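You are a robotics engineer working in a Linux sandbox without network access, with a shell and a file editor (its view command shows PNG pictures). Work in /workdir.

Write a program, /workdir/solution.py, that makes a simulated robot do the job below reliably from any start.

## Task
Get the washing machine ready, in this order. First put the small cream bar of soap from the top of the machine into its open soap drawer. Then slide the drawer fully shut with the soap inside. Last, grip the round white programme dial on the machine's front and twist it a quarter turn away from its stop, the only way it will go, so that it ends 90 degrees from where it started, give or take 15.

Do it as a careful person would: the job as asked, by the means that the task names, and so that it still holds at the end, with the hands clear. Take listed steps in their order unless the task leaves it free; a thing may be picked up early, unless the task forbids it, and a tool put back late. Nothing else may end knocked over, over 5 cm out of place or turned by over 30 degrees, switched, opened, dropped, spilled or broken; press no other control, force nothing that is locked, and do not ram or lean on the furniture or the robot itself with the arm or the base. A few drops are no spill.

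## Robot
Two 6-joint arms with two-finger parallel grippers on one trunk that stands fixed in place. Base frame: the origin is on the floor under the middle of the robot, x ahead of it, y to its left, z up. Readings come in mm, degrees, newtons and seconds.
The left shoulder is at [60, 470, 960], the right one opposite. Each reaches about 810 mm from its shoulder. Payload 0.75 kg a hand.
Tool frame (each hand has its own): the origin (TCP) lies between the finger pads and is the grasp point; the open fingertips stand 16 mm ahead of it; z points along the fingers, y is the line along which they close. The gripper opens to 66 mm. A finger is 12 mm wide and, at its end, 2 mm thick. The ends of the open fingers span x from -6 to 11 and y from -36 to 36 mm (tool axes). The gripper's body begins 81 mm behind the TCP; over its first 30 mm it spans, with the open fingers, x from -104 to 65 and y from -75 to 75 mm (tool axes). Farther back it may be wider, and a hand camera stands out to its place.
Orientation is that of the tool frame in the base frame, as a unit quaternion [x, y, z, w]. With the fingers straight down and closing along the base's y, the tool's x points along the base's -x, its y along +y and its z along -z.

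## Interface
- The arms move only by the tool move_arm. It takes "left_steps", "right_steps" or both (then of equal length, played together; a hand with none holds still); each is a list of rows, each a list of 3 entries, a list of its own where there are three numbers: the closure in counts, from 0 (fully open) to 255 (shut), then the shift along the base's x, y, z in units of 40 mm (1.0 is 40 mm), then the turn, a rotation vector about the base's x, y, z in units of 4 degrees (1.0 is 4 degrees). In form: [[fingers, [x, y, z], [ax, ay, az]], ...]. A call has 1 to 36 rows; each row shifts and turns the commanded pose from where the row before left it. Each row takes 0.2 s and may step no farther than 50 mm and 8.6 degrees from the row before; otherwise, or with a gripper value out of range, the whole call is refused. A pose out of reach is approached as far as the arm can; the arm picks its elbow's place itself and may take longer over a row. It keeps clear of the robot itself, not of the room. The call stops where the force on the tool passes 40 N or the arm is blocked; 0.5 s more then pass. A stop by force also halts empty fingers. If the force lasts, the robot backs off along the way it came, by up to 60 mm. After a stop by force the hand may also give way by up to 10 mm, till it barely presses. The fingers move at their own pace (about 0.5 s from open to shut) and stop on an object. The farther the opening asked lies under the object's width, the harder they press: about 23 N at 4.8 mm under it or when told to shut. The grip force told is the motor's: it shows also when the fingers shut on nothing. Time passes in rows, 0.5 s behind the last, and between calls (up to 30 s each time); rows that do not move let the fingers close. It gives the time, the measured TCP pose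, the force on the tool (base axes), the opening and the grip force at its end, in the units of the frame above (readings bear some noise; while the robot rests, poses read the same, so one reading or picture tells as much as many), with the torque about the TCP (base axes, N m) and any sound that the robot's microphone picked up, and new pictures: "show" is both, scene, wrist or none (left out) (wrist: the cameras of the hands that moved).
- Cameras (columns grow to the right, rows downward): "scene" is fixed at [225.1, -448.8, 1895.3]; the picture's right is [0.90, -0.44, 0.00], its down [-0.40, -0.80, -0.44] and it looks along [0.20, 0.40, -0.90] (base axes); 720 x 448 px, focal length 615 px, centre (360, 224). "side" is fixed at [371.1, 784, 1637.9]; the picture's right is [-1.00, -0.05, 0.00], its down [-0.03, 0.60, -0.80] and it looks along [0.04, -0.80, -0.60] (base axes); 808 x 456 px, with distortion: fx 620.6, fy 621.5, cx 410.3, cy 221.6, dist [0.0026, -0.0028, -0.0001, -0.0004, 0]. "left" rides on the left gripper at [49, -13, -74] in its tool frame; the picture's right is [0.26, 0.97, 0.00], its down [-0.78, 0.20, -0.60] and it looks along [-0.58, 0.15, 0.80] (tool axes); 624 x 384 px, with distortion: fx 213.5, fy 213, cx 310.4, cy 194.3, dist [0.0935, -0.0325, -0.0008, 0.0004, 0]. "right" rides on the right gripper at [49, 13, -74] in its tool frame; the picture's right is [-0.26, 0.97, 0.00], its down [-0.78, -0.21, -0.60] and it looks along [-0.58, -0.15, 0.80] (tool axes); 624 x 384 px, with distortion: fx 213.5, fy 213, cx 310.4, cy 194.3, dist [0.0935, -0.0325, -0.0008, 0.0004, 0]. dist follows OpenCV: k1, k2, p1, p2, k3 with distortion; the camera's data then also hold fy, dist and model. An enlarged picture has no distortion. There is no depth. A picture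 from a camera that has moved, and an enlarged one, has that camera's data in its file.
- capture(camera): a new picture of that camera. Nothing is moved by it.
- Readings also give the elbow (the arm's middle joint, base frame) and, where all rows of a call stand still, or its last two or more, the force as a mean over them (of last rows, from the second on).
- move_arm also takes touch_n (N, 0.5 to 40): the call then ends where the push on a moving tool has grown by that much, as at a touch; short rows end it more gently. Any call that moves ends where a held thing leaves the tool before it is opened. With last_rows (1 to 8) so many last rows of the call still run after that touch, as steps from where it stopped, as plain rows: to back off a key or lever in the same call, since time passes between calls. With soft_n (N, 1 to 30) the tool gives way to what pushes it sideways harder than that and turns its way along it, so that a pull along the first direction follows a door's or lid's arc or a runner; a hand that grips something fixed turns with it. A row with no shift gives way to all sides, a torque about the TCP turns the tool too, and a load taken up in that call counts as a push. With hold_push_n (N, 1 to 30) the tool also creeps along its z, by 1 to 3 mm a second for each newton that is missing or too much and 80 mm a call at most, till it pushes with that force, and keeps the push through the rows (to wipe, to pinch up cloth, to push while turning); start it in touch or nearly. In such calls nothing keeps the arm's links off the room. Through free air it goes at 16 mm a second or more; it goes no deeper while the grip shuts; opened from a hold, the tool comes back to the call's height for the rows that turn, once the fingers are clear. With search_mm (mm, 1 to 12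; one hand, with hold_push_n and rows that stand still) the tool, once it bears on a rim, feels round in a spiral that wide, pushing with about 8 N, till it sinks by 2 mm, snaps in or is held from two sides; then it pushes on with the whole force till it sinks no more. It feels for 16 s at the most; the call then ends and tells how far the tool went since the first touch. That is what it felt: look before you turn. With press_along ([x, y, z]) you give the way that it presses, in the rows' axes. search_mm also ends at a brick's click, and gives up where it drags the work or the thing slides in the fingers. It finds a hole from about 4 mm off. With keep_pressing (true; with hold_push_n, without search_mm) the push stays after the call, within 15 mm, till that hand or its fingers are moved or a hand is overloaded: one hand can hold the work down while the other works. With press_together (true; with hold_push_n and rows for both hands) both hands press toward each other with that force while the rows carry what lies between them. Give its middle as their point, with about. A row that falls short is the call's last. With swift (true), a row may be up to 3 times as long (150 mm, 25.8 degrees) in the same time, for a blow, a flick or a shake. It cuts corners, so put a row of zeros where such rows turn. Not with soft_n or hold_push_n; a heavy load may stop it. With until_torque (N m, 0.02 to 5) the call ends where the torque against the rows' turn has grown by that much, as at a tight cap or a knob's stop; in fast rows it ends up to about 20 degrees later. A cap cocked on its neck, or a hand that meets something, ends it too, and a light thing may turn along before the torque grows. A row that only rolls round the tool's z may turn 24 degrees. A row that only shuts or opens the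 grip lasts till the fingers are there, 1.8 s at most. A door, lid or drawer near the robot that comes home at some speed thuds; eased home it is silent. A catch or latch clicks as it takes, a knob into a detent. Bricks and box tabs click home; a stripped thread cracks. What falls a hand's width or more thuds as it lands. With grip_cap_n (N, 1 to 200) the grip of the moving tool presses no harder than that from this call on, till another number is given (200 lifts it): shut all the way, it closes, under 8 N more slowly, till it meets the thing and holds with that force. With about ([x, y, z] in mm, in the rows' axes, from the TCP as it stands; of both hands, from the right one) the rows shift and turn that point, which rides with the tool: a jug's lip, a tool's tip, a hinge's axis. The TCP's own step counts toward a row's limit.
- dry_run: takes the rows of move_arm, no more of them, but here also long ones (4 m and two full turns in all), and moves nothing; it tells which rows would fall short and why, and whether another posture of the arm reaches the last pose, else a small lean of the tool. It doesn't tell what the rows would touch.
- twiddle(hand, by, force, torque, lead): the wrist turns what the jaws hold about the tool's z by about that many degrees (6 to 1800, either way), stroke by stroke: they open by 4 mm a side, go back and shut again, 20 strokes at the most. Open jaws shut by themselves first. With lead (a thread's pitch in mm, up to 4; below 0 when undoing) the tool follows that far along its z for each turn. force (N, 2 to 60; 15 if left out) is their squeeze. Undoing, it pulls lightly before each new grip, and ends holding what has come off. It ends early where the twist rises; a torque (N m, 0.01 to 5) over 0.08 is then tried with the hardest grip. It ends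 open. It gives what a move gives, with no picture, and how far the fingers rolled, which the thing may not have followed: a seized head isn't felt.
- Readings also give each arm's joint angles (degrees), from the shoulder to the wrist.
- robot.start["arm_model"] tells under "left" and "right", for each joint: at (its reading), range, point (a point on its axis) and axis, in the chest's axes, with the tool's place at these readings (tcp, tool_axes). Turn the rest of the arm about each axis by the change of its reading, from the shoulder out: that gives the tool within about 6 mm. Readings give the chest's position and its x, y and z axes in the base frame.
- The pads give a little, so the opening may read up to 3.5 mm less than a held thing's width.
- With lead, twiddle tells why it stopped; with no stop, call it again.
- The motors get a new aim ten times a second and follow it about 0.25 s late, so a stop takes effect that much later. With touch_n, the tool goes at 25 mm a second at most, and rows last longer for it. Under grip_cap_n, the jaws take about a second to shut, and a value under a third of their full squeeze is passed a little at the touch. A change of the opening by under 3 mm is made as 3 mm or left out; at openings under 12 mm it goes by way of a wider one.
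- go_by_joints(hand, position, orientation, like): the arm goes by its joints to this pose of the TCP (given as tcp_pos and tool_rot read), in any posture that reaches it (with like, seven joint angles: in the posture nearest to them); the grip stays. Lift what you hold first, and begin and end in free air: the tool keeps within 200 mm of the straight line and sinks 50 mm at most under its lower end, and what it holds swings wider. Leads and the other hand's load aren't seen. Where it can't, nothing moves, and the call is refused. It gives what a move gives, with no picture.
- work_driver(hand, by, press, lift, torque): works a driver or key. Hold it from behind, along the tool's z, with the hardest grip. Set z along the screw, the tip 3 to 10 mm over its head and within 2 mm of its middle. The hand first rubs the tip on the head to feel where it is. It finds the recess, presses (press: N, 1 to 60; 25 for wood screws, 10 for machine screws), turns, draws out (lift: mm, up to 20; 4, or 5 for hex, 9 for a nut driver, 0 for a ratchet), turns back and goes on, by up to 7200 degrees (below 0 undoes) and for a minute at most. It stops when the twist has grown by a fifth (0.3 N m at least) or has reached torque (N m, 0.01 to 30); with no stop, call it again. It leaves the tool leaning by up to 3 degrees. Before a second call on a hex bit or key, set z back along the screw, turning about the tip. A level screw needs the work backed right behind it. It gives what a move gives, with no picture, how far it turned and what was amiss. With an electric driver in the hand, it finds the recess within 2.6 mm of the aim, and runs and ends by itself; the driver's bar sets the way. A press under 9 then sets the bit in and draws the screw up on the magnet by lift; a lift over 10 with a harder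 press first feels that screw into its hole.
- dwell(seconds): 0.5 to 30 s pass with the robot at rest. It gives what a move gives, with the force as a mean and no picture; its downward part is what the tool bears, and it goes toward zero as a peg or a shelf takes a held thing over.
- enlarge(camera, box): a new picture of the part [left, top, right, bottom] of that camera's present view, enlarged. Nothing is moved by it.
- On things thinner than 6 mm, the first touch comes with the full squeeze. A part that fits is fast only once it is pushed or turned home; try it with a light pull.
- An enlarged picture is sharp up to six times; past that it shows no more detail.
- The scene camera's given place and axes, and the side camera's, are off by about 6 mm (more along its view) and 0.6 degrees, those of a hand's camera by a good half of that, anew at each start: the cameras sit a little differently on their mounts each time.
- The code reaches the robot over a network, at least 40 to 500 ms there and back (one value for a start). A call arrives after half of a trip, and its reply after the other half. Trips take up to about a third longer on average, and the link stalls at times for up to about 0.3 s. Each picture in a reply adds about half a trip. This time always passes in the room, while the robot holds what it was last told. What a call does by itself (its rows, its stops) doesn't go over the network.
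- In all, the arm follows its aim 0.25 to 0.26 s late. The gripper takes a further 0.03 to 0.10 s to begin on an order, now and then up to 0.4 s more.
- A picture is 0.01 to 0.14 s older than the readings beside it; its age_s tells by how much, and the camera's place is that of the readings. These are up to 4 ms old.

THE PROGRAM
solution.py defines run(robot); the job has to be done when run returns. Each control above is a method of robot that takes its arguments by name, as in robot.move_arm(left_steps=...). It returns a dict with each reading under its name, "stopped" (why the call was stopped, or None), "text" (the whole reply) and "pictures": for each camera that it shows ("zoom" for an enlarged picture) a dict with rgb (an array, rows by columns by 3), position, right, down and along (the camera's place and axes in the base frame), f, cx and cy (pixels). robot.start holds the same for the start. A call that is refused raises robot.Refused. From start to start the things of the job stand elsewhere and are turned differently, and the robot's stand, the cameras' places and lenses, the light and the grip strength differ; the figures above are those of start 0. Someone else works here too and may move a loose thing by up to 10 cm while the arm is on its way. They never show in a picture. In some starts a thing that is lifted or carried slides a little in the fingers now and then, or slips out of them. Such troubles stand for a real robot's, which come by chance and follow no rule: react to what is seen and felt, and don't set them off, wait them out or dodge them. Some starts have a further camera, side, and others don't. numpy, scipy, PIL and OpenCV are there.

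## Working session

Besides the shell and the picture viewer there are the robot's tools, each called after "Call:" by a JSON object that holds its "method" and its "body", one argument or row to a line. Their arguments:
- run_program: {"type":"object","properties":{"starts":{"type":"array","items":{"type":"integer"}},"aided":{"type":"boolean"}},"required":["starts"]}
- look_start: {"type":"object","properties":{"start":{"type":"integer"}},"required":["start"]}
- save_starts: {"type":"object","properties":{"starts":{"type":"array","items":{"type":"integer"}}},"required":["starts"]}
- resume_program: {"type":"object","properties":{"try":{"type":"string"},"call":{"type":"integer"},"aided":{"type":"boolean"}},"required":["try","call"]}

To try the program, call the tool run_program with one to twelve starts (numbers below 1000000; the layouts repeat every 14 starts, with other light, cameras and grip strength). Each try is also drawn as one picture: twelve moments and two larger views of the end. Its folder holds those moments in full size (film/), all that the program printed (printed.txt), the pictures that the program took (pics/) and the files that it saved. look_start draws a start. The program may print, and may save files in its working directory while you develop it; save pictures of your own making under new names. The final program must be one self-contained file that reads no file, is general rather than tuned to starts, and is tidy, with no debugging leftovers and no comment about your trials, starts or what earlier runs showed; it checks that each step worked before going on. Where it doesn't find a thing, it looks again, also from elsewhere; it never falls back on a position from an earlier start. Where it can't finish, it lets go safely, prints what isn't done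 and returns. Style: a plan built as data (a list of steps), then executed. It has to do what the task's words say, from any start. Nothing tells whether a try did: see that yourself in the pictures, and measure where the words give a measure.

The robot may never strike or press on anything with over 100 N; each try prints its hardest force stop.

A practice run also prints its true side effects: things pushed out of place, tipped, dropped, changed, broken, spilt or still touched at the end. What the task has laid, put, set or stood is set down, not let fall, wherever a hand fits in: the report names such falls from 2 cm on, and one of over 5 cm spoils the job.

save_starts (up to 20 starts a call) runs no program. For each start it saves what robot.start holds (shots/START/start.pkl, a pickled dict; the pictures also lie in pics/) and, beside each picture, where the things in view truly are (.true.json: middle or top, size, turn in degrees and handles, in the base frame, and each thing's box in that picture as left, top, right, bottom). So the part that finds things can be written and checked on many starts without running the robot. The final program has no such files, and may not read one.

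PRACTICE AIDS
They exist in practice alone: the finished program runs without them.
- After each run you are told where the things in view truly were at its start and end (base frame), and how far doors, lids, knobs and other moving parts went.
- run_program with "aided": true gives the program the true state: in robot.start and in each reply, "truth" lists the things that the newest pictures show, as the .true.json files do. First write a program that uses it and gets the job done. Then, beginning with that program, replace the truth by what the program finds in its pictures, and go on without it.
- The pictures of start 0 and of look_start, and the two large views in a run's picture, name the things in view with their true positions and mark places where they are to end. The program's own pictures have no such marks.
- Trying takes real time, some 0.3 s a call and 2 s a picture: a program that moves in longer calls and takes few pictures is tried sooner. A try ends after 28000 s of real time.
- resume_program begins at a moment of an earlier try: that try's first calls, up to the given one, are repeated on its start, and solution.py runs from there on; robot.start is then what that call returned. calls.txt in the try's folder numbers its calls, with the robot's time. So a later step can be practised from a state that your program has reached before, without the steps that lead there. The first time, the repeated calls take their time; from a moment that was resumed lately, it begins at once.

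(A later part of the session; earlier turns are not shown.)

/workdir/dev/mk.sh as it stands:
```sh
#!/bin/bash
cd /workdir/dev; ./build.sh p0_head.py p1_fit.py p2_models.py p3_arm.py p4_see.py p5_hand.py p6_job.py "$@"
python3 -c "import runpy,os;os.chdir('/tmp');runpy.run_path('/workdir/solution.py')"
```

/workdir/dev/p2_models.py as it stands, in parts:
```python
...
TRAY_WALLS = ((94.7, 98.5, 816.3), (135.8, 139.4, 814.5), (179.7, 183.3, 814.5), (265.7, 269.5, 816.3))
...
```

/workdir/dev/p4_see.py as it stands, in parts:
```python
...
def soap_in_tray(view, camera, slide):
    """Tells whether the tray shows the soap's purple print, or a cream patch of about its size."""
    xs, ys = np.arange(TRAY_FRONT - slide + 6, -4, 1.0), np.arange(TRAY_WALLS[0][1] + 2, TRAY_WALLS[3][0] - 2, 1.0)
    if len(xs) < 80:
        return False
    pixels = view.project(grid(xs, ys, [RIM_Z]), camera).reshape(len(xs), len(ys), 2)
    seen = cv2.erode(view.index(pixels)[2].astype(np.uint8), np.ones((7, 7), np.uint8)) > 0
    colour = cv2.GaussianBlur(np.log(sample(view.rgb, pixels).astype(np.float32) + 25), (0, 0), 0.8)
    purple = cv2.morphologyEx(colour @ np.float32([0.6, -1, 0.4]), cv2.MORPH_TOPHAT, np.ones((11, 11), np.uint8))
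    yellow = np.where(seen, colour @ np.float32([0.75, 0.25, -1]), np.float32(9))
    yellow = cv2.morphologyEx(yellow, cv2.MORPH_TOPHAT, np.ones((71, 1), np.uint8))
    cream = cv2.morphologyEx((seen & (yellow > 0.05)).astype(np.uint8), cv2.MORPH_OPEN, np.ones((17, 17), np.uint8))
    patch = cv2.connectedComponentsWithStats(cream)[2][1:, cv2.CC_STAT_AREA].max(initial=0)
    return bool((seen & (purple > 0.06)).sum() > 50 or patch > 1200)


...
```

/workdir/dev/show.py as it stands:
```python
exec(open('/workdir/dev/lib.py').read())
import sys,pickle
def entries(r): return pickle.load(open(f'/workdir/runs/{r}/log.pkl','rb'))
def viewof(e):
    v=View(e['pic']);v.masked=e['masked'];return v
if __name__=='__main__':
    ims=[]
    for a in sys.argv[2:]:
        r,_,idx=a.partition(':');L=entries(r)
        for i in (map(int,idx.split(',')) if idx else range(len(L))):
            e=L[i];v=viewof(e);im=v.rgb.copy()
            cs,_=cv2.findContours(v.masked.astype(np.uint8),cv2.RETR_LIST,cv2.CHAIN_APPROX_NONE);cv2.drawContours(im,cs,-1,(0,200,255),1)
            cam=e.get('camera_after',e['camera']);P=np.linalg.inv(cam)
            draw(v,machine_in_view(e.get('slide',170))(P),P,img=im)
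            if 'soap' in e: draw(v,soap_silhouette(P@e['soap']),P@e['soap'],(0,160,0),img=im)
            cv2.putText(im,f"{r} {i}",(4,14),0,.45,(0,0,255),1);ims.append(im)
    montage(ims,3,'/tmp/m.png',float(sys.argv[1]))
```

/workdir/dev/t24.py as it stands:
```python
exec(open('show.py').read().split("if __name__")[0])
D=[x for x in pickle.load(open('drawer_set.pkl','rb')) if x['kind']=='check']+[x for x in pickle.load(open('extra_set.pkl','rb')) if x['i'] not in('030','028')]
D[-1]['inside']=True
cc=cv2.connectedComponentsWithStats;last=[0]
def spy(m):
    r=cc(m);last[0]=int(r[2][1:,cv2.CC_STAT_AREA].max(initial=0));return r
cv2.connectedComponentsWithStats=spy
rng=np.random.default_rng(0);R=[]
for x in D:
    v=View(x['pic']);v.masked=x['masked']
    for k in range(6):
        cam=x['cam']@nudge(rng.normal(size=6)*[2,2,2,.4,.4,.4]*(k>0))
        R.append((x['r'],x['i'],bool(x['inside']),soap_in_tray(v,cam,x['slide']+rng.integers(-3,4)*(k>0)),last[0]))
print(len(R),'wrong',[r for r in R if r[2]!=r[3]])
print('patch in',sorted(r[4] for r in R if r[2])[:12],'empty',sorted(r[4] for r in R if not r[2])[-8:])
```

```bash
cd /workdir && sed -n 900,1380p solution.py
```

```text
    kind: str
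    cost: float
    pose: np.ndarray
    stroke: tuple = (0, 0, 0)


def tip_at(position, axes):
    return frame(position, axes) @ frame([-3, 0, -16])


def takes():
    """Grips across the soap towards one end, so that its other end reaches down into the drawer."""
    for pitch, roll in grid((36, 39, 42), (0, 4, -4, 8, -8)):
        pose = frame([-16, 0, 11.5 + 0.45 * abs(roll)], lean(0, pitch, roll))
        yield Touch("take", 0.8 * (pitch - 36) + 2.5 * abs(roll), pose)


def fetches():
    """Pinches of one end, square or askew, which reach farther and serve to draw the soap nearer."""
    for pitch, skew in grid((42, 48, 54, 59), (0, 12, -12, 24, -24)):
        (length, width, _), sin, cos = SOAP_HALF, np.sin(np.radians(abs(skew))), np.cos(np.radians(skew))
        tip = [width * sin - length * cos + 13, np.sign(skew) * sin * (length - (width * sin + 6.5) / cos), 1.5]
        pose = frame(axes=turn([0, 0, skew])) @ tip_at(tip, lean(0, pitch))
        yield Touch("fetch", 60 + 0.8 * (pitch - 42) + 0.7 * abs(skew), pose)


def swings():
    """Pushes on the side of the soap's far end, which turn it lengthwise to the arm."""
    for pitch, side, slant in grid((30, 38, 46), (1, -1), (0, 20)):
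        pose = tip_at([27, -38 * side, 1], lean(side * (90 - slant), pitch))
        yield Touch("swing", 200 + 0.5 * pitch, pose, (0, 52 * side, 0))


def hover(pose):
    """Where the hand first looks at a touch: drawn back, higher, and leaning no more than 48 degrees."""
    excess = max(0.0, np.degrees(np.arccos(-pose[2, 2])) - 48)
    return raised(back(pose @ frame(axes=turn([0, excess, 0])), 100), 20)


class Job:
    """What is known of the room, and the steps of the job. Poses are in the machine's frame."""

    def __init__(self, robot):
        self.robot, self.arm = robot, Arm(robot, "right")
        self.arms = {"left": Arm(robot, "left"), "right": self.arm}
        self.hand = self.slide = self.hold = self.dial_start = None
        self.obstacles, self.fixed_cameras = np.zeros((0, 3)), {}
        self.stretch_limit, self.push, self.dial_way, self.regrips = 599.0, 9.0, 1, 2
        self.surveyed = self.let_go = self.stowed = self.latched = self.shut = self.dial_set = self.clear = False

    # -- looking

    def picture(self, camera):
        return View(self.robot.capture(camera=camera)["pictures"][camera])

    def park(self, side):
        arm = self.arms[side]
        arm.drive([arm.posture(PARKED[side])], 200)

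    def survey(self):
        """Finds the machine, how far its drawer stands out, and what stands on it."""
        self.park("left")
        self.park("right")
        for name in ("scene", "side", "right"):
            if name not in self.robot.start["pictures"]:
                continue
            if name == "right":
                self.arm.drive([self.arm.posture(frame([330, -200, 1120], lean(20, 10)))], 200)
            view = self.picture(name)
            found = find_machine(view, 2.5 if name == "right" else 0.6)
            self.slide = find_slide(view, found[1]) if found else None
            if self.slide is not None:
                break
        else:
            raise Trouble("no camera shows the machine and its drawer")
        machine, camera = found
        if name != "right":
            self.fixed_cameras[name] = camera
        self.obstacles = find_obstacles(view, camera)
        self.hand = Hand(self.robot, self.arm, machine)

    def look_round(self):
        """Adds the things on the top that only the hand's camera shows."""
        for lookout in (TOP_LOOKOUTS[2], TOP_LOOKOUTS[0]):
            self.travel(lookout, 200, 25)
            view = self.hand.look()
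            if self.hand.locate(view, self.slide, 12, 3):
                self.surveyed = True
                self.obstacles = merged(self.obstacles, find_obstacles(view, self.hand.camera(view)))
                return
        raise Trouble("the hand's camera doesn't find the machine")

    def spot_soap(self, view, camera_of, guesses, scope):
        """The soap's pose and the change that it asks of the camera's; None if too little of its outline shows."""
        found = [fit_soap(view, camera_of, guess, scope) for guess in guesses]
        found = [(fit, soap) for fit, soap in found if fit.support > scope.support and fit.count >= 40]
        if found:
            fit, soap = max(found, key=lambda pair: pair[0].merit)
            return soap, fit.x
        return None

    def find_soap(self):
        """Looks for the soap on the top, from several places if need be."""
        hand = self.hand
        for lookout in TOP_LOOKOUTS:
            self.travel(lookout, speed=200, within=25)
            view = hand.look()
            hand.locate(view, self.slide, 12, 3)
            spots = soap_spots(view, hand.camera(view), 2)
            found = self.spot_soap(view, lambda x: hand.camera(view, x), spots, FROM_AFAR)
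            if found:
                return found[0]
            for name, camera in self.fixed_cameras.items():
                view = self.picture(name)
                found = self.spot_soap(view, lambda x: camera @ nudge(0 * x), soap_spots(view, camera), FROM_AFAR)
                if found:
                    return found[0]
        raise Trouble("the soap is not to be seen on the machine")

    def see_soap_again(self, soap, scope):
        """The soap's pose, if it still lies about there. The hand's height and tilt are corrected by it."""
        hand, guess = self.hand, np.r_[soap[:2, 3], turn_of(soap[:3, :3])[2]]
        for _ in range(3):
            view = hand.look()
            seen, change = self.spot_soap(view, lambda x: hand.camera(view, x), [guess], scope) or (None, None)
            if seen is not None and apart(seen, soap)[0] <= 1.3 * scope.around:
                hand.error = hand.error + change
                return seen if seen[:3, 0] @ soap[:3, 0] > 0 else seen @ frame(axes=turn([0, 0, 180]))
        raise Trouble("the soap is no longer seen where it lay")

    # -- moving

    def room_along(self, poses):
        return min(clearance(passed, self.obstacles) for passed in self.hand.route(poses))

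    def travel(self, pose, speed=120.0, within=15.0):
        """Goes to a pose, by a higher way where the straight one passes too near to something."""
        hand = self.hand
        room = min(20.0, clearance(hand.pose, self.obstacles) - 2, clearance(pose, self.obstacles) - 2)
        for rise in (0, 40, 80, 120):
            detour = [raised(back(end, 0.5 * rise), 0.6 * rise) for end in (hand.pose, pose)] if rise else []
            if self.room_along(detour + [pose]) >= room:
                break
        else:
            raise Trouble("something stands in the hand's way")
        if detour:
            hand.drive(detour, speed)
        hand.go(pose, speed, within)

    def back_off(self):
        """Lets go of anything but the soap, and draws the hand back into free air."""
        if not self.has_soap():
            self.let_go, self.hold = self.let_go or self.hold is not None, None
            self.arm.set_gap(FULL_GAP)
        if self.hand and self.hand.pose[2, 3] < TOP_Z + 90:
            drawn = back(self.hand.pose, 40)
            self.hand.drive([drawn, raised(drawn, 35)], 80)

    def holding(self):
        return self.arm.closure == 255 and 38 < self.arm.gap < 54

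    def has_soap(self):
        return self.hold is not None and self.holding()

    # -- taking the soap

    def bearing(self, point):
        """The heading and distance of a point from the shoulder."""
        way = point[:2] - apply(np.linalg.inv(self.hand.machine), self.arm.shoulder)[:2]
        return np.degrees(np.arctan2(way[1], way[0])), np.linalg.norm(way)

    def choose_touch(self, soap):
        """The best way to go at the soap where it lies, and the soap's pose with its x pointing away from the hand."""
        hand, rated = self.hand, []
        for end in (soap, soap @ frame(axes=turn([0, 0, 180]))):
            askew = wrap(turn_of(end[:3, :3])[2] - self.bearing(end[:, 3])[0])
            for touch in (*takes(), *fetches(), *swings()):
                if touch.kind == "swing" and not 40 < -askew * np.sign(touch.stroke[1]) < 100:
                    continue
                pose = end @ touch.pose
                poses = [hover(pose), back(pose, 48), pose, end @ frame(touch.stroke) @ touch.pose]
                stretch = max(map(hand.stretch, poses))
                room = min(clearance(passed, self.obstacles) for passed in poses)
                if stretch < self.stretch_limit - 12 * (touch.kind == "take") and room > 3:
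                    cost = touch.cost + max(0, stretch - 550) + 3 * max(0, stretch - 588) + 2 * max(0, 25 - room)
                    rated.append((cost, touch, end, poses))
        for _, touch, end, poses in sorted(rated, key=lambda option: option[0]):
            if all(posture is not None and posture[4] > 8 for posture in map(hand.posture, poses)):
                return touch, end
        raise Trouble("the soap lies where the hand can't get at it")

    def close_in(self, soap):
        """Brings the hand to the soap in stages and looks at each. Returns the touch and the soap's pose."""
        touch, soap = self.choose_touch(soap)
        self.travel(hover(soap @ touch.pose), 150)
        touch, soap = self.choose_touch(self.see_soap_again(soap, FROM_ABOVE))
        self.travel(back(soap @ touch.pose, 48), 80, 4)
        soap = self.see_soap_again(soap, FROM_NEAR)
        if touch.kind == "swing":
            self.arm.set_gap(0)
        self.hand.go(soap @ touch.pose, 40, 3)
        return touch, self.see_soap_again(soap, AT_HAND) if touch.kind == "take" else soap

    def take_soap(self):
        """One go at the soap. It ends lifted in a grip that suits the drawer, or lying better for the next go."""
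        hand = self.hand
        if self.let_go and self.soap_in_drawer():
            return
        soap = self.find_soap()
        self.let_go = False
        touch, soap = self.close_in(soap)
        if touch.kind == "swing":
            hand.drive([soap @ frame(touch.stroke) @ touch.pose], 40, touching=True)
            hand.drive([raised(back(hand.pose, 40), 35)], 80)
            self.arm.set_gap(FULL_GAP)
            return
        self.arm.set_gap(0)
        self.arm.wait(2)
        if touch.kind == "fetch" and self.arm.gap > 20:
            start, end = hand.pose, self.free_place(self.grip_on(soap))
            hand.drive([raised(blend(start, end, share), 4) for share in np.linspace(0.15, 1, 7)], 60, touching=True)
            self.back_off()
            return
        if not self.holding():
            raise Trouble("the fingers did not close on the soap's sides")
        self.hold = self.grip_on(soap)
        hand.go(raised(back(hand.pose, 20), 15), 60, 12)
        self.check_grip()

    def grip_on(self, soap):
        """The soap's pose in the tool frame, once the fingers have squared and centred it."""
        hold = np.linalg.inv(self.hand.pose) @ soap
        along = unit(hold[:3, 0] * [1, 0, 1] * np.sign(hold[2, 0]))
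        return frame(hold[:3, 3] * [1, 0, 1], np.column_stack([along, [0, 1, 0], np.cross(along, [0, 1, 0])]))

    def check_grip(self):
        if not self.has_soap():
            raise Trouble("the soap slipped out of the fingers")

    def see_hold(self, shift=2.5, tilt=3.0):
        """Checks how the soap sits in the fingers. Returns the picture, with the soap masked."""
        hand, view = self.hand, self.hand.look()
        self.arm.wait()
        self.check_grip()
        self.hold = fit_held_soap(view, np.linalg.inv(hand.mount), self.hold, hand.pose[2, :3], shift, tilt)
        view.masked = view.masked | cover(view, apply(np.linalg.inv(hand.mount) @ self.hold, soap_corners()))
        return view

    def free_place(self, hold):
        """The hand's pose with the soap on a free part of the top, from where it is easily taken."""
        here, rated = self.hand.pose, []
        for x, y, askew in grid(np.arange(70, 200, 30), np.arange(-160, 61, 30), (24, -24)):
            heading, distance = self.bearing(np.array([x, y]))
            pose = soap_at([x, y, heading + askew]) @ np.linalg.inv(hold)
            room = min(clearance(blend(here, pose, share), self.obstacles) for share in (0.25, 0.5, 0.75, 1))
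            rated.append((np.dot(apart(here, pose), [1, 2]) + 5 * max(0, distance - 645) + 6 * max(0, 40 - room), pose))
        return min(rated, key=lambda option: option[0])[1]

    def lay_soap_down(self):
        hand, place = self.hand, self.free_place(self.hold) @ self.hold
        self.travel(raised(place @ np.linalg.inv(self.hold), 30), 80, 6)
        hand.locate(self.see_hold(), self.slide, 5, 1.5)
        hand.drive([place @ np.linalg.inv(self.hold)], 30, touching=True)
        self.hold = None
        self.back_off()

    # -- stowing the soap

    def over_drawer(self, y, z, pitch):
        return frame([TRAY_FRONT - self.slide + 63, y, z], lean(90, pitch, -10, 180))

    def over_bay(self, pitch, height):
        """The hand's pose with the soap's lower end at a height in or over the wide bay."""
        low = apply(frame(axes=self.over_drawer(0, 0, pitch)[:3, :3]) @ self.hold, soap_corners()).min(0)
        lowest = RIM_Z + 5 - 81 * np.cos(np.radians(pitch)) + 104 * np.sin(np.radians(pitch))
        return self.over_drawer(WIDE_BAY_Y[0] + max(9 - low[1], 32), max(height - low[2], lowest), pitch)

    def cross_to_drawer(self):
        """Takes the soap from over the top to over the wide bay, as near to their common corner as there is room."""
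        end = self.over_drawer(205, 915, 33)
        crossing = max(CROSSINGS, key=lambda pose: min(20.0, self.room_along([pose, end])))
        if self.room_along([crossing, end]) < 5 or self.hand.drive([crossing, end], 120):
            self.check_grip()
            self.travel(end, 120, 20)

    def stow_soap(self):
        """Carries the soap over the top and the drawer, and sets it down on one end in the wide bay."""
        hand, gripped = self.hand, self.hold
        for pose in OVER_TOP:
            self.travel(pose, 120, 20)
            self.check_grip()
        self.see_hold(7, 8)
        if self.regrips and apart(self.hold, gripped)[0] > 8:
            self.regrips -= 1
            self.lay_soap_down()
            raise Trouble("the soap slid in the fingers, and is laid down for a new grip")
        self.cross_to_drawer()
        located = hand.locate(self.see_hold(), self.slide, 10, 3)
        hand.go(self.over_bay(33, RIM_Z + 18), 80, 5)
        if not hand.locate(self.see_hold(), self.slide, 5, 1.5) and not located:
            raise Trouble("the hand's camera doesn't find the drawer")
        hand.go(self.over_bay(27, FLOOR_Z + 35), 50, 4)
        hand.locate(self.see_hold(), self.slide, 3, 1)
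        place = self.over_bay(26, FLOOR_Z)
        for _ in range(2):
            if hand.pose[2, 3] > place[2, 3] + 5:
                hand.drive([place], 25, touching=True)
        self.arm.set_gap(self.arm.gap + 12)
        self.hold, self.let_go = None, True
        hand.go(self.over_drawer(place[1, 3], 900, 30), 50, 15)
        if not self.soap_in_drawer():
            raise Trouble("the soap is not to be seen in the drawer")

    def soap_in_drawer(self):
        """Looks down into the drawer, from two places if need be."""
        self.arm.set_gap(FULL_GAP)
        for y in (215, 165):
            self.travel(self.over_drawer(y, 900, 30), 100, 20)
            view = self.hand.look()
            if self.see_drawer(view, 8, 2.5) and soap_in_tray(view, self.hand.camera(view), self.slide):
                self.stowed = True
                break
        return self.stowed

    # -- the drawer

    def see_drawer(self, view, shift, tilt):
        """Finds the hand by the machine's fixed edges, and then how far the drawer stands out."""
        if not self.hand.locate(view, self.slide, shift, tilt, fixed_outline(self.slide)):
            return False
        slide = find_slide(view, self.hand.camera(view))
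        if slide is not None:
            self.slide = slide
        return slide is not None

    def pushing(self, slide, off=0.0):
        """The hand's pose with its shut fingertips on the drawer's front. It leans more as the machine comes nearer."""
        return frame([-slide - off - 15, 140, 806], lean(10, float(np.interp(slide, [25, 170], [60, 5]))))

    def ease_home(self):
        """Pushes the drawer on in short steps until the push grows; once its catch has clicked, a little is enough."""
        inward, pushes = self.hand.machine[:3, 0], []
        for _ in range(40):
            reply = self.arm.inch(1.5 * inward)
            self.latched = self.latched or "click" in str(reply.get("heard"))
            pushes.append(-self.arm.reading("ft_force") @ inward)
            if reply["stopped"] or pushes[-1] - np.median(pushes[-7:]) > (3 if self.latched else self.push):
                return

    def shut_drawer(self):
        """Slides the drawer most of the way in, eases it home, and looks whether it is flush."""
        hand, start = self.hand, self.pushing(self.slide, 14)
        self.travel(raised(start, 80), 120, 8)
        hand.locate(hand.look(), self.slide, 8, 2.5)
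        self.arm.set_gap(0)
        hand.go(raised(start, 45), 80, 6)
        hand.go(start, 50, 8)
        if self.slide > 30:
            hand.drive([self.pushing(slide) for slide in np.linspace(self.slide, 25, 8)], 60)
        self.ease_home()
        self.slide, self.push = max(0.0, -hand.pose[0, 3] - 15), self.push + 6
        drawn = frame([-30, 0, 10]) @ hand.pose
        hand.drive([drawn, raised(drawn, 70)], 80)
        self.arm.set_gap(FULL_GAP)
        for lookout in FRONT_LOOKOUTS:
            self.travel(lookout, 120, 15)
            self.shut = self.see_drawer(hand.look(), 10, 3) and self.slide <= (5 if self.latched else 2)
            if self.shut:
                self.slide = 0.0
                return
        raise Trouble("the drawer is not seen to be shut")

    # -- the dial

    def at_dial(self, off=0.0, pitch=74.0):
        """The hand's pose with the middle of its pads on the dial's axis."""
        return frame([-12 - off, 0, DIAL_Z], lean(0, pitch, 0, 180)) @ frame([-2, 0, -8])

    def see_dial(self):
        """How far the dial's pointer stands from where it was first seen."""
        hand = self.hand
        for off, pitch in ((32, 74), (42, 66)):
            hand.go(self.at_dial(off, pitch), 100, 6)
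            view = hand.look()
            angle = read_dial(view, hand.camera(view)) if hand.locate(view, self.slide, 4, 1.5) else None
            if angle is not None:
                self.dial_start = angle if self.dial_start is None else self.dial_start
                return wrap(angle - self.dial_start)
        raise Trouble("the dial's pointer is not to be seen")

    def turn_dial(self):
        hand = self.hand
        self.travel(raised(self.at_dial(50, 58), 30), 120, 8)
        hand.locate(hand.look(), self.slide, 9, 3)
        turned = self.see_dial()
        for _ in range(3):
            rest = self.dial_way * DIAL_TURN - turned
            if abs(rest) > 7:
                blocked = self.twist(rest)
                turned = self.see_dial()
                if blocked and abs(turned) < 6:
                    self.dial_way = -self.dial_way
        self.dial_set = abs(abs(turned) - DIAL_TURN) <= 10
        if not self.dial_set:
            raise Trouble(f"the dial stands {abs(turned):.0f} degrees from where it started")

    def twist(self, by):
        """Grips the dial, rolls the hand about its axis, and lets go. Tells whether the dial resisted."""
        hand, stopped = self.hand, None
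        hand.go(self.at_dial(18), 50, 3)
        hand.go(self.at_dial(), 30, 3)
        self.arm.set_gap(0)
        self.arm.wait(2)
        if self.holding():
            gripped = frame([0, 0, -DIAL_Z]) @ hand.pose
            angles = np.linspace(0, by, 2 + int(abs(by) / 4))[1:]
            poses = [frame([0, 0, DIAL_Z], turn([angle, 0, 0])) @ gripped for angle in angles]
            stopped = hand.drive(poses, 40, touching=True, until_torque=0.8)
            self.arm.relax()
        self.arm.set_gap(FULL_GAP)
        hand.go(frame([-32, 0, 0]) @ hand.pose, 40, 12)
        return bool(stopped)

    # -- the end

    def withdraw(self):
        self.travel(frame([-110, -30, 960], lean(10, 35, 0, 180)), 120, 30)
        self.clear = True

    def give_up(self):
        """Lays down what is held, and takes the hand away."""
        if self.has_soap():
            self.travel(OVER_TOP[-1], 120, 20)
            self.lay_soap_down()
        if self.hand:
            self.withdraw()


# ---------------------------------------------------------------- the plan

class Step(NamedTuple):
    name: str
    act: Callable
    done: Callable
    tries: int


PLAN = [
    Step("find the washing machine", Job.survey, lambda job: job.hand is not None, 2),
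    Step("see what stands on it", Job.look_round, lambda job: job.surveyed, 2),
    Step("take the soap", Job.take_soap, lambda job: job.has_soap() or job.stowed, 12),
    Step("put the soap into the drawer", Job.stow_soap, lambda job: job.stowed, 7),
    Step("shut the drawer", Job.shut_drawer, lambda job: job.shut, 3),
    Step("turn the dial a quarter turn", Job.turn_dial, lambda job: job.dial_set, 3),
    Step("take the hand away", Job.withdraw, lambda job: job.clear, 2),
]


def attempt(job, name, act):
    """Runs an action, and tells whether it ended without trouble."""
    try:
        act(job)
    except (Trouble, job.robot.Refused) as trouble:
        print(f"{name}: {trouble}")
        return False
    return True


def run(robot):
    """Works on the first step of the plan that isn't done, until none is left or one has used up its tries."""
    job, tries = Job(robot), Counter()
    while left := [step for step in PLAN if not step.done(job)]:
        step = left[0]
        tries[step.name] += 1
        if tries[step.name] > step.tries:
            attempt(job, "let go", Job.give_up)
            print("Not done:", "; ".join(step.name for step in PLAN if not step.done(job)))
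            return
        if not attempt(job, step.name, step.act):
            attempt(job, "back off", Job.back_off)
    print("The soap is in the drawer, the drawer is shut and the dial is turned.")
```

```bash
cd /workdir/dev && python3 - <<'E'
s=open('p4_see.py').read()
s=s.replace("np.arange(TRAY_WALLS[0][1] + 2, TRAY_WALLS[3][0] - 2, 1.0)","np.arange(TRAY_WALLS[0][1] + 8, TRAY_WALLS[3][0] - 8, 1.0)")
s=s.replace("""    purple = cv2.morphologyEx(colour @ np.float32([0.6, -1, 0.4]), cv2.MORPH_TOPHAT, np.ones((11, 11), np.uint8))
""","""    purple = cv2.morphologyEx(colour[..., [0, 2]] - colour[..., 1:2], cv2.MORPH_TOPHAT, np.ones((11, 11), np.uint8))
""")
s=s.replace("(seen & (purple > 0.06)).sum() > 50 or patch > 1200","(seen & (purple.min(2) > 0.042)).sum() > 50 or patch > 1350")
open('p4_see.py','w').write(s)
E
./mk.sh && awk 'length>120' p*.py; python3 t24.py; cat dev_log.py | head -80; cat dev_job.py | head -120
```

```text
402 wrong []
patch in [1738, 1755, 1756, 1769, 1770, 1771, 1772, 1787, 1788, 1793, 1795, 1808] empty [625, 645, 690, 702, 722, 782, 842, 945]
import pickle as _pk
np.set_printoptions(precision=1,suppress=True,linewidth=220)
_F=open('dev.txt','w');_LOG=[];_S={}
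def note(*a): print(*a,file=_F,flush=True)
def _truth(r):
    if r.get('truth'):
        for t in r['truth']: _S[t['name'].split()[-1]]=t
def _wrap(cls,name,after):
    f=getattr(cls,name)
    def g(self,*a,**k):
        r=f(self,*a,**k);after(self,r,*a,**k);return r
    setattr(cls,name,g)
def _look(h,v,*a,**k):
    import inspect
    tag='/'.join(f.function for f in inspect.stack()[2:4])
    _LOG.append(dict(tag=tag,pic=v.picture,masked=v.masked,camera=h.camera(v),hand=h.pose,mount=h.mount,gap=h.arm.gap,error=h.error.copy(),q=h.arm.joints,J=h.arm.chain(h.arm.joints)[1],machine=h.machine,given=h.given_mount,truth={k:v for k,v in _S.items() if k!='fit'}))
    _pk.dump(_LOG,open('log.pkl','wb'));note('look',len(_LOG)-1,tag,'hand',h.pose[:3,3],'gap',h.arm.gap,'mount',(h.mount-h.given_mount)[:3,3])
_wrap(Hand,'look',_look)
def _loc(h,r,v,slide,*a,**k):
    note('  locate',r,h.error,'sup %.2f n %d'%(_S['fit'].support,_S['fit'].count))
    _LOG[-1].update(camera_after=h.camera(v),slide=slide,error_after=h.error.copy(),support=_S['fit'].support,count=_S['fit'].count);_save()
def _save(): _pk.dump(_LOG,open('log.pkl','wb'))
_wrap(Hand,'locate',_loc)
def _drv(h,r,poses,speed,**k):
    A=h.arm;note('  drive',poses[-1][:3,3],'err',h.pose[:3,3]-poses[-1][:3,3],'%.1f deg'%apart(h.pose,poses[-1])[1],'q',A.joints.round(),'F',A.reading('ft_force').round(),'st %.0f'%h.stretch(poses[-1]),'t',A.reply['clock'],(r or '')[:90],[f'{k}: {v}' for k,v in A.reply.items() if 'sound' in k or 'hear' in k] or '')
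_wrap(Hand,'drive',_drv)
_wrap(Arm,'send',lambda A,r,*a,**k:_truth(r))
_search=search
def search(*a,**k):
    _S['fit']=_search(*a,**k);return _S['fit']

def _soapnote():
    t=_S.get('soap');return (np.array(t['centre'])-_S['O'],wrap(t['yaw']+90,180),t['tilt']) if t and 'O' in _S else ''
def _spot(j,r,view,*a,**k):
    f=_S['fit'];note('  spot',None if r is None else (r[0][:2,3],turn_of(r[0][:3,:3])[2].round(1),r[1][2:5]),'lastfit %.2f n %d'%(f.support,f.count),'true',_soapnote())
    if r is not None and _LOG and _LOG[-1]['pic'] is view.picture: _LOG[-1].update(soap=r[0],camera_after=j.hand.camera(view,r[1]));_save()
_wrap(Job,'spot_soap',_spot)
def _ct(j,r,soap):
    t,e=r;b=j.bearing(e[:,3]);note('  touch',t.kind,'pitch %.0f'%np.degrees(np.arccos(-t.pose[2,2])),'skew %.0f'%np.degrees(np.arctan2(t.pose[1,2],t.pose[0,2])),'d %.0f rel %.0f'%(b[1],wrap(turn_of(e[:3,:3])[2]-b[0])),'st %.0f'%j.hand.stretch(e@t.pose),'room %.0f'%clearance(e@t.pose,j.obstacles))
_wrap(Job,'choose_touch',_ct)
def _past(j,r,*a):
    note('  hold',j.hold[:3,3],'sup %.2f'%_S['fit'].support,'ang %.1f'%np.degrees(np.arccos(j.hold[2,0])),'soap est',(j.hand.pose@j.hold)[:3,3],'true',_soapnote());_LOG[-1].update(soap=j.hand.pose@j.hold);_save()
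_wrap(Job,'see_hold',_past)
_wrap(Job,'grip_on',lambda j,r,*a:note('  grip',r[:3,3],'ang %.1f'%np.degrees(np.arccos(r[2,0])),'gap',j.arm.gap,j.arm.reading('grip_force')))
_wrap(Job,'see_drawer',lambda j,r,*a:(note('  drawer',r,j.slide,'true',_S.get('drawer',{}).get('now'),_soapnote()),_LOG[-1].update(slide=j.slide),_save()))
def _fn(name,after):
    f=globals()[name]
    def g(*a,**k):
        r=f(*a,**k);after(r,*a,**k);return r
    globals()[name]=g
_fn('find_slide',lambda r,*a:note('  find_slide',r))
_fn('soap_in_tray',lambda r,*a:note('  tray',r))
_fn('read_dial',lambda r,*a:note('  dial',r,'true',_S.get('dial',{}).get('now')))
_fn('find_obstacles',lambda r,*a:note('  obstacles',r.round().tolist()))
def _sent(A,r,rows,**k):
    extra={k:v for k,v in r.items() if not k.startswith(('left_','right_','chest')) and k not in('text','pictures','clock','truth','stops so far','stopped') and 'allow a turn' not in k and v}
    if extra: note('    reply',str(extra)[:300])
_wrap(Arm,'send',_sent)
_wrap(Arm,'inch',lambda A,r,d:note('  inch','tcp',A.read_pose[:3,3],'F',A.reading('ft_force'),'t',A.reply['clock']))
_attempt=attempt
def attempt(job,name,act):
    note('==',name);r=_attempt(job,name,act)
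    if not r: note('== FAILED',name)
    return r
_print=print
def print(*a,**k):
    _print(*a,**k)
    if 'file' not in k: _print('PRINT',*a,file=_F,flush=True)
_run=run
def run(robot):
    _truth(robot.start)
    if 'drawer' in _S:_S['O']=np.array(_S['drawer']['handles'][0])+[194,-185,-751]
    cap=robot.capture
    def capture(**k):
        r=cap(**k);_truth(r);return r
    robot.capture=capture
    _run(robot)
```

```bash
cd /workdir/dev && ./mk.sh dev_log.py dev_job.py && wc -l ../solution.py
```

```text
1457 ../solution.py
```

Call:
{"method": "run_program", "body": {
  "starts": [107,2013,1000,159,2015],
  "aided": true
}}

```text
start 107: the program ran to its end; ended at 158 s after 80 calls; force stops 0; side effects: none; picture: runs/036_start107/film.png
truly, at the start (base frame, mm): guest soap middle [643.0, -168.0, 860.0], turned 143.0 degrees; washing machine soap drawer middle [437.0, 16.0, 770.0], slid to 170.0 (shut 0.0, open 200.0); washing machine program dial middle [516.0, -165.0, 776.0], turned to 0.0 degrees (shut 0.0, open 315.0); washing machine power button middle [524.0, -320.0, 760.0], slid to -0.0 (shut 0.0, open 2.0); washing machine start button middle [524.0, -425.0, 760.0], slid to -0.0 (shut 0.0, open 2.0); washing powder cup middle [685.0, -59.0, 905.0], turned -90.0 degrees
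truly, at the end (base frame, mm): guest soap middle [616.0, 59.0, 751.0], turned 3.0 degrees; washing machine soap drawer middle [607.0, 16.0, 770.0], slid to -0.0 (shut 0.0, open 200.0); washing machine program dial middle [516.0, -165.0, 776.0], turned to 89.7 degrees (shut 0.0, open 315.0); washing machine power button middle [524.0, -320.0, 760.0], slid to -0.0 (shut 0.0, open 2.0); washing powder cup middle [685.0, -59.0, 905.0], turned -90.0 degrees; washing machine start button middle [524.0, -425.0, 760.0], slid to -0.0 (shut 0.0, open 2.0)
truly, parts that move: washing machine soap drawer slides from 0 (shut) to 200 (open) mm: 170 at the start, 0 to 170 on the way, -0 at the end; washing machine program dial turns from 0 (shut) to 315 (open) degrees: 0 at the start, 0 to 89.7 on the way, 89.7 at the end; washing machine power button slides from 0 (shut) to 2 (open) mm: -0 at the start, -0 to -0 on the way, -0 at the end; washing machine start button slides from 0 (shut) to 2 (open) mm: -0 at the start, -0 to -0 on the way, -0 at the end; washing machine door turns from 0 (shut) to 130 (open) degrees: 0 at the start, 0 to 0 on the way, 0 at the end
The soap is in the drawer, the drawer is shut and the dial is turned.

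start 2013: the program ran to its end; ended at 189 s after 89 calls; force stops 0; side effects: none; picture: runs/036_start2013/film.png
truly, at the start (base frame, mm): guest soap middle [609.0, -338.0, 860.0], turned 165.0 degrees; washing machine soap drawer middle [387.0, -34.0, 770.0], slid to 170.0 (shut 0.0, open 200.0); washing machine program dial middle [466.0, -215.0, 776.0], turned to 0.0 degrees (shut 0.0, open 315.0); washing powder cup middle [635.0, -122.0, 905.0], turned -90.0 degrees
truly, at the end (base frame, mm): guest soap middle [569.0, 9.0, 751.0], turned -3.0 degrees; washing machine soap drawer middle [557.0, -34.0, 770.0], slid to -0.0 (shut 0.0, open 200.0); washing machine program dial middle [466.0, -215.0, 776.0], turned to 90.7 degrees (shut 0.0, open 315.0); washing machine power button middle [474.0, -370.0, 760.0], slid to -0.0 (shut 0.0, open 2.0); washing powder cup middle [635.0, -122.0, 905.0], turned -90.0 degrees; washing machine start button middle [474.0, -475.0, 760.0], slid to -0.0 (shut 0.0, open 2.0)
truly, parts that move: washing machine soap drawer slides from 0 (shut) to 200 (open) mm: 170 at the start, -0 to 172 on the way, -0 at the end; washing machine program dial turns from 0 (shut) to 315 (open) degrees: 0 at the start, 0 to 90.7 on the way, 90.7 at the end; washing machine power button slides from 0 (shut) to 2 (open) mm: -0 at the start, -0 to -0 on the way, -0 at the end; washing machine start button slides from 0 (shut) to 2 (open) mm: -0 at the start, -0 to -0 on the way, -0 at the end; washing machine door turns from 0 (shut) to 130 (open) degrees: 0 at the start, 0 to 0 on the way, 0 at the end
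The soap is in the drawer, the drawer is shut and the dial is turned.

start 1000: the program ran to its end; ended at 167 s after 87 calls; force stops 0; side effects: none; picture: runs/036_start1000/film.png
truly, at the start (base frame, mm): guest soap middle [571.0, -103.0, 860.0], turned -56.0 degrees; washing machine soap drawer middle [387.0, 16.0, 770.0], slid to 170.0 (shut 0.0, open 200.0); washing machine program dial middle [466.0, -165.0, 776.0], turned to 0.0 degrees (shut 0.0, open 315.0); washing powder cup middle [529.0, 10.0, 905.0], turned -90.0 degrees; washing machine power button middle [474.0, -320.0, 760.0], slid to -0.0 (shut 0.0, open 2.0)
truly, at the end (base frame, mm): guest soap middle [570.0, 58.0, 751.0], turned -180.0 degrees; washing machine soap drawer middle [557.0, 16.0, 770.0], slid to -0.0 (shut 0.0, open 200.0); washing machine program dial middle [466.0, -165.0, 776.0], turned to 90.7 degrees (shut 0.0, open 315.0); washing machine power button middle [474.0, -320.0, 760.0], slid to -0.0 (shut 0.0, open 2.0); washing powder cup middle [529.0, 10.0, 905.0], turned -90.0 degrees; washing machine start button middle [474.0, -425.0, 760.0], slid to -0.0 (shut 0.0, open 2.0)
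truly, parts that move: washing machine soap drawer slides from 0 (shut) to 200 (open) mm: 170 at the start, -0 to 172.3 on the way, -0 at the end; washing machine program dial turns from 0 (shut) to 315 (open) degrees: 0 at the start, 0 to 90.7 on the way, 90.7 at the end; washing machine power button slides from 0 (shut) to 2 (open) mm: -0 at the start, -0 to -0 on the way, -0 at the end; washing machine start button slides from 0 (shut) to 2 (open) mm: -0 at the start, -0 to -0 on the way, -0 at the end; washing machine door turns from 0 (shut) to 130 (open) degrees: 0 at the start, 0 to 0 on the way, 0 at the end
turn the dial a quarter turn: the dial's pointer is not to be seen
The soap is in the drawer, the drawer is shut and the dial is turned.

start 159: the program ran to its end; ended at 177 s after 93 calls; force stops 0; side effects: none; picture: runs/036_start159/film.png
truly, at the start (base frame, mm): guest soap middle [644.0, -184.0, 860.0], turned -34.0 degrees; washing machine soap drawer middle [387.0, 15.0, 770.0], slid to 170.0 (shut 0.0, open 200.0); washing machine program dial middle [466.0, -165.0, 776.0], turned to 0.0 degrees (shut 0.0, open 315.0); washing powder cup middle [635.0, 72.0, 905.0], turned -90.0 degrees; washing machine power button middle [474.0, -320.0, 760.0], slid to -0.0 (shut 0.0, open 2.0); washing machine start button middle [474.0, -425.0, 760.0], slid to -0.0 (shut 0.0, open 2.0)
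truly, at the end (base frame, mm): guest soap middle [566.0, 60.0, 751.0], turned -180.0 degrees; washing machine soap drawer middle [557.0, 15.0, 770.0], slid to -0.0 (shut 0.0, open 200.0); washing machine program dial middle [466.0, -165.0, 776.0], turned to 90.2 degrees (shut 0.0, open 315.0); washing machine power button middle [474.0, -320.0, 760.0], slid to -0.0 (shut 0.0, open 2.0); washing machine start button middle [474.0, -425.0, 760.0], slid to -0.0 (shut 0.0, open 2.0); washing powder cup middle [635.0, 72.0, 905.0], turned -90.0 degrees
truly, parts that move: washing machine soap drawer slides from 0 (shut) to 200 (open) mm: 170 at the start, -0 to 170 on the way, -0 at the end; washing machine program dial turns from 0 (shut) to 315 (open) degrees: 0 at the start, 0 to 91.4 on the way, 90.2 at the end; washing machine power button slides from 0 (shut) to 2 (open) mm: -0 at the start, -0 to -0 on the way, -0 at the end; washing machine start button slides from 0 (shut) to 2 (open) mm: -0 at the start, -0 to -0 on the way, -0 at the end; washing machine drum turns from 0 (shut) to 120 (open) degrees: 0 at the start, 0 to 0 on the way, 0 at the end; washing machine door turns from 0 (shut) to 130 (open) degrees: 0 at the start, 0 to 0 on the way, 0 at the end
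take the soap: the soap is no longer seen where it lay
The soap is in the drawer, the drawer is shut and the dial is turned.

start 2015: the program ran to its end; ended at 290 s after 139 calls; force stops 0; side effects: none; picture: runs/036_start2015/film.png
truly, at the start (base frame, mm): guest soap middle [614.0, -126.0, 860.0], turned 158.0 degrees; washing machine soap drawer middle [437.0, 16.0, 770.0], slid to 170.0 (shut 0.0, open 200.0); washing machine program dial middle [516.0, -165.0, 776.0], turned to 0.0 degrees (shut 0.0, open 315.0); washing machine power button middle [524.0, -320.0, 760.0], slid to -0.0 (shut 0.0, open 2.0); washing powder cup middle [584.0, 10.0, 905.0], turned -90.0 degrees; washing machine start button middle [524.0, -425.0, 760.0], slid to -0.0 (shut 0.0, open 2.0)
truly, at the end (base frame, mm): guest soap middle [609.0, 61.0, 751.0], turned -2.0 degrees; washing machine soap drawer middle [607.0, 16.0, 770.0], slid to -0.0 (shut 0.0, open 200.0); washing machine program dial middle [516.0, -165.0, 776.0], turned to 89.3 degrees (shut 0.0, open 315.0); washing machine power button middle [524.0, -320.0, 760.0], slid to -0.0 (shut 0.0, open 2.0); washing powder cup middle [584.0, 10.0, 905.0], turned -90.0 degrees; washing machine start button middle [524.0, -425.0, 760.0], slid to -0.0 (shut 0.0, open 2.0)
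truly, parts that move: washing machine soap drawer slides from 0 (shut) to 200 (open) mm: 170 at the start, -0 to 170 on the way, -0 at the end; washing machine program dial turns from 0 (shut) to 315 (open) degrees: 0 at the start, 0 to 93 on the way, 89.3 at the end; washing machine power button slides from 0 (shut) to 2 (open) mm: -0 at the start, -0 to -0 on the way, -0 at the end; washing machine start button slides from 0 (shut) to 2 (open) mm: -0 at the start, -0 to -0 on the way, -0 at the end; washing machine door turns from 0 (shut) to 130 (open) degrees: 0 at the start, 0 to 0 on the way, 0 at the end
put the soap into the drawer: the soap slipped out of the fingers
take the soap: the soap slipped out of the fingers
The soap is in the drawer, the drawer is shut and the dial is turned.
```

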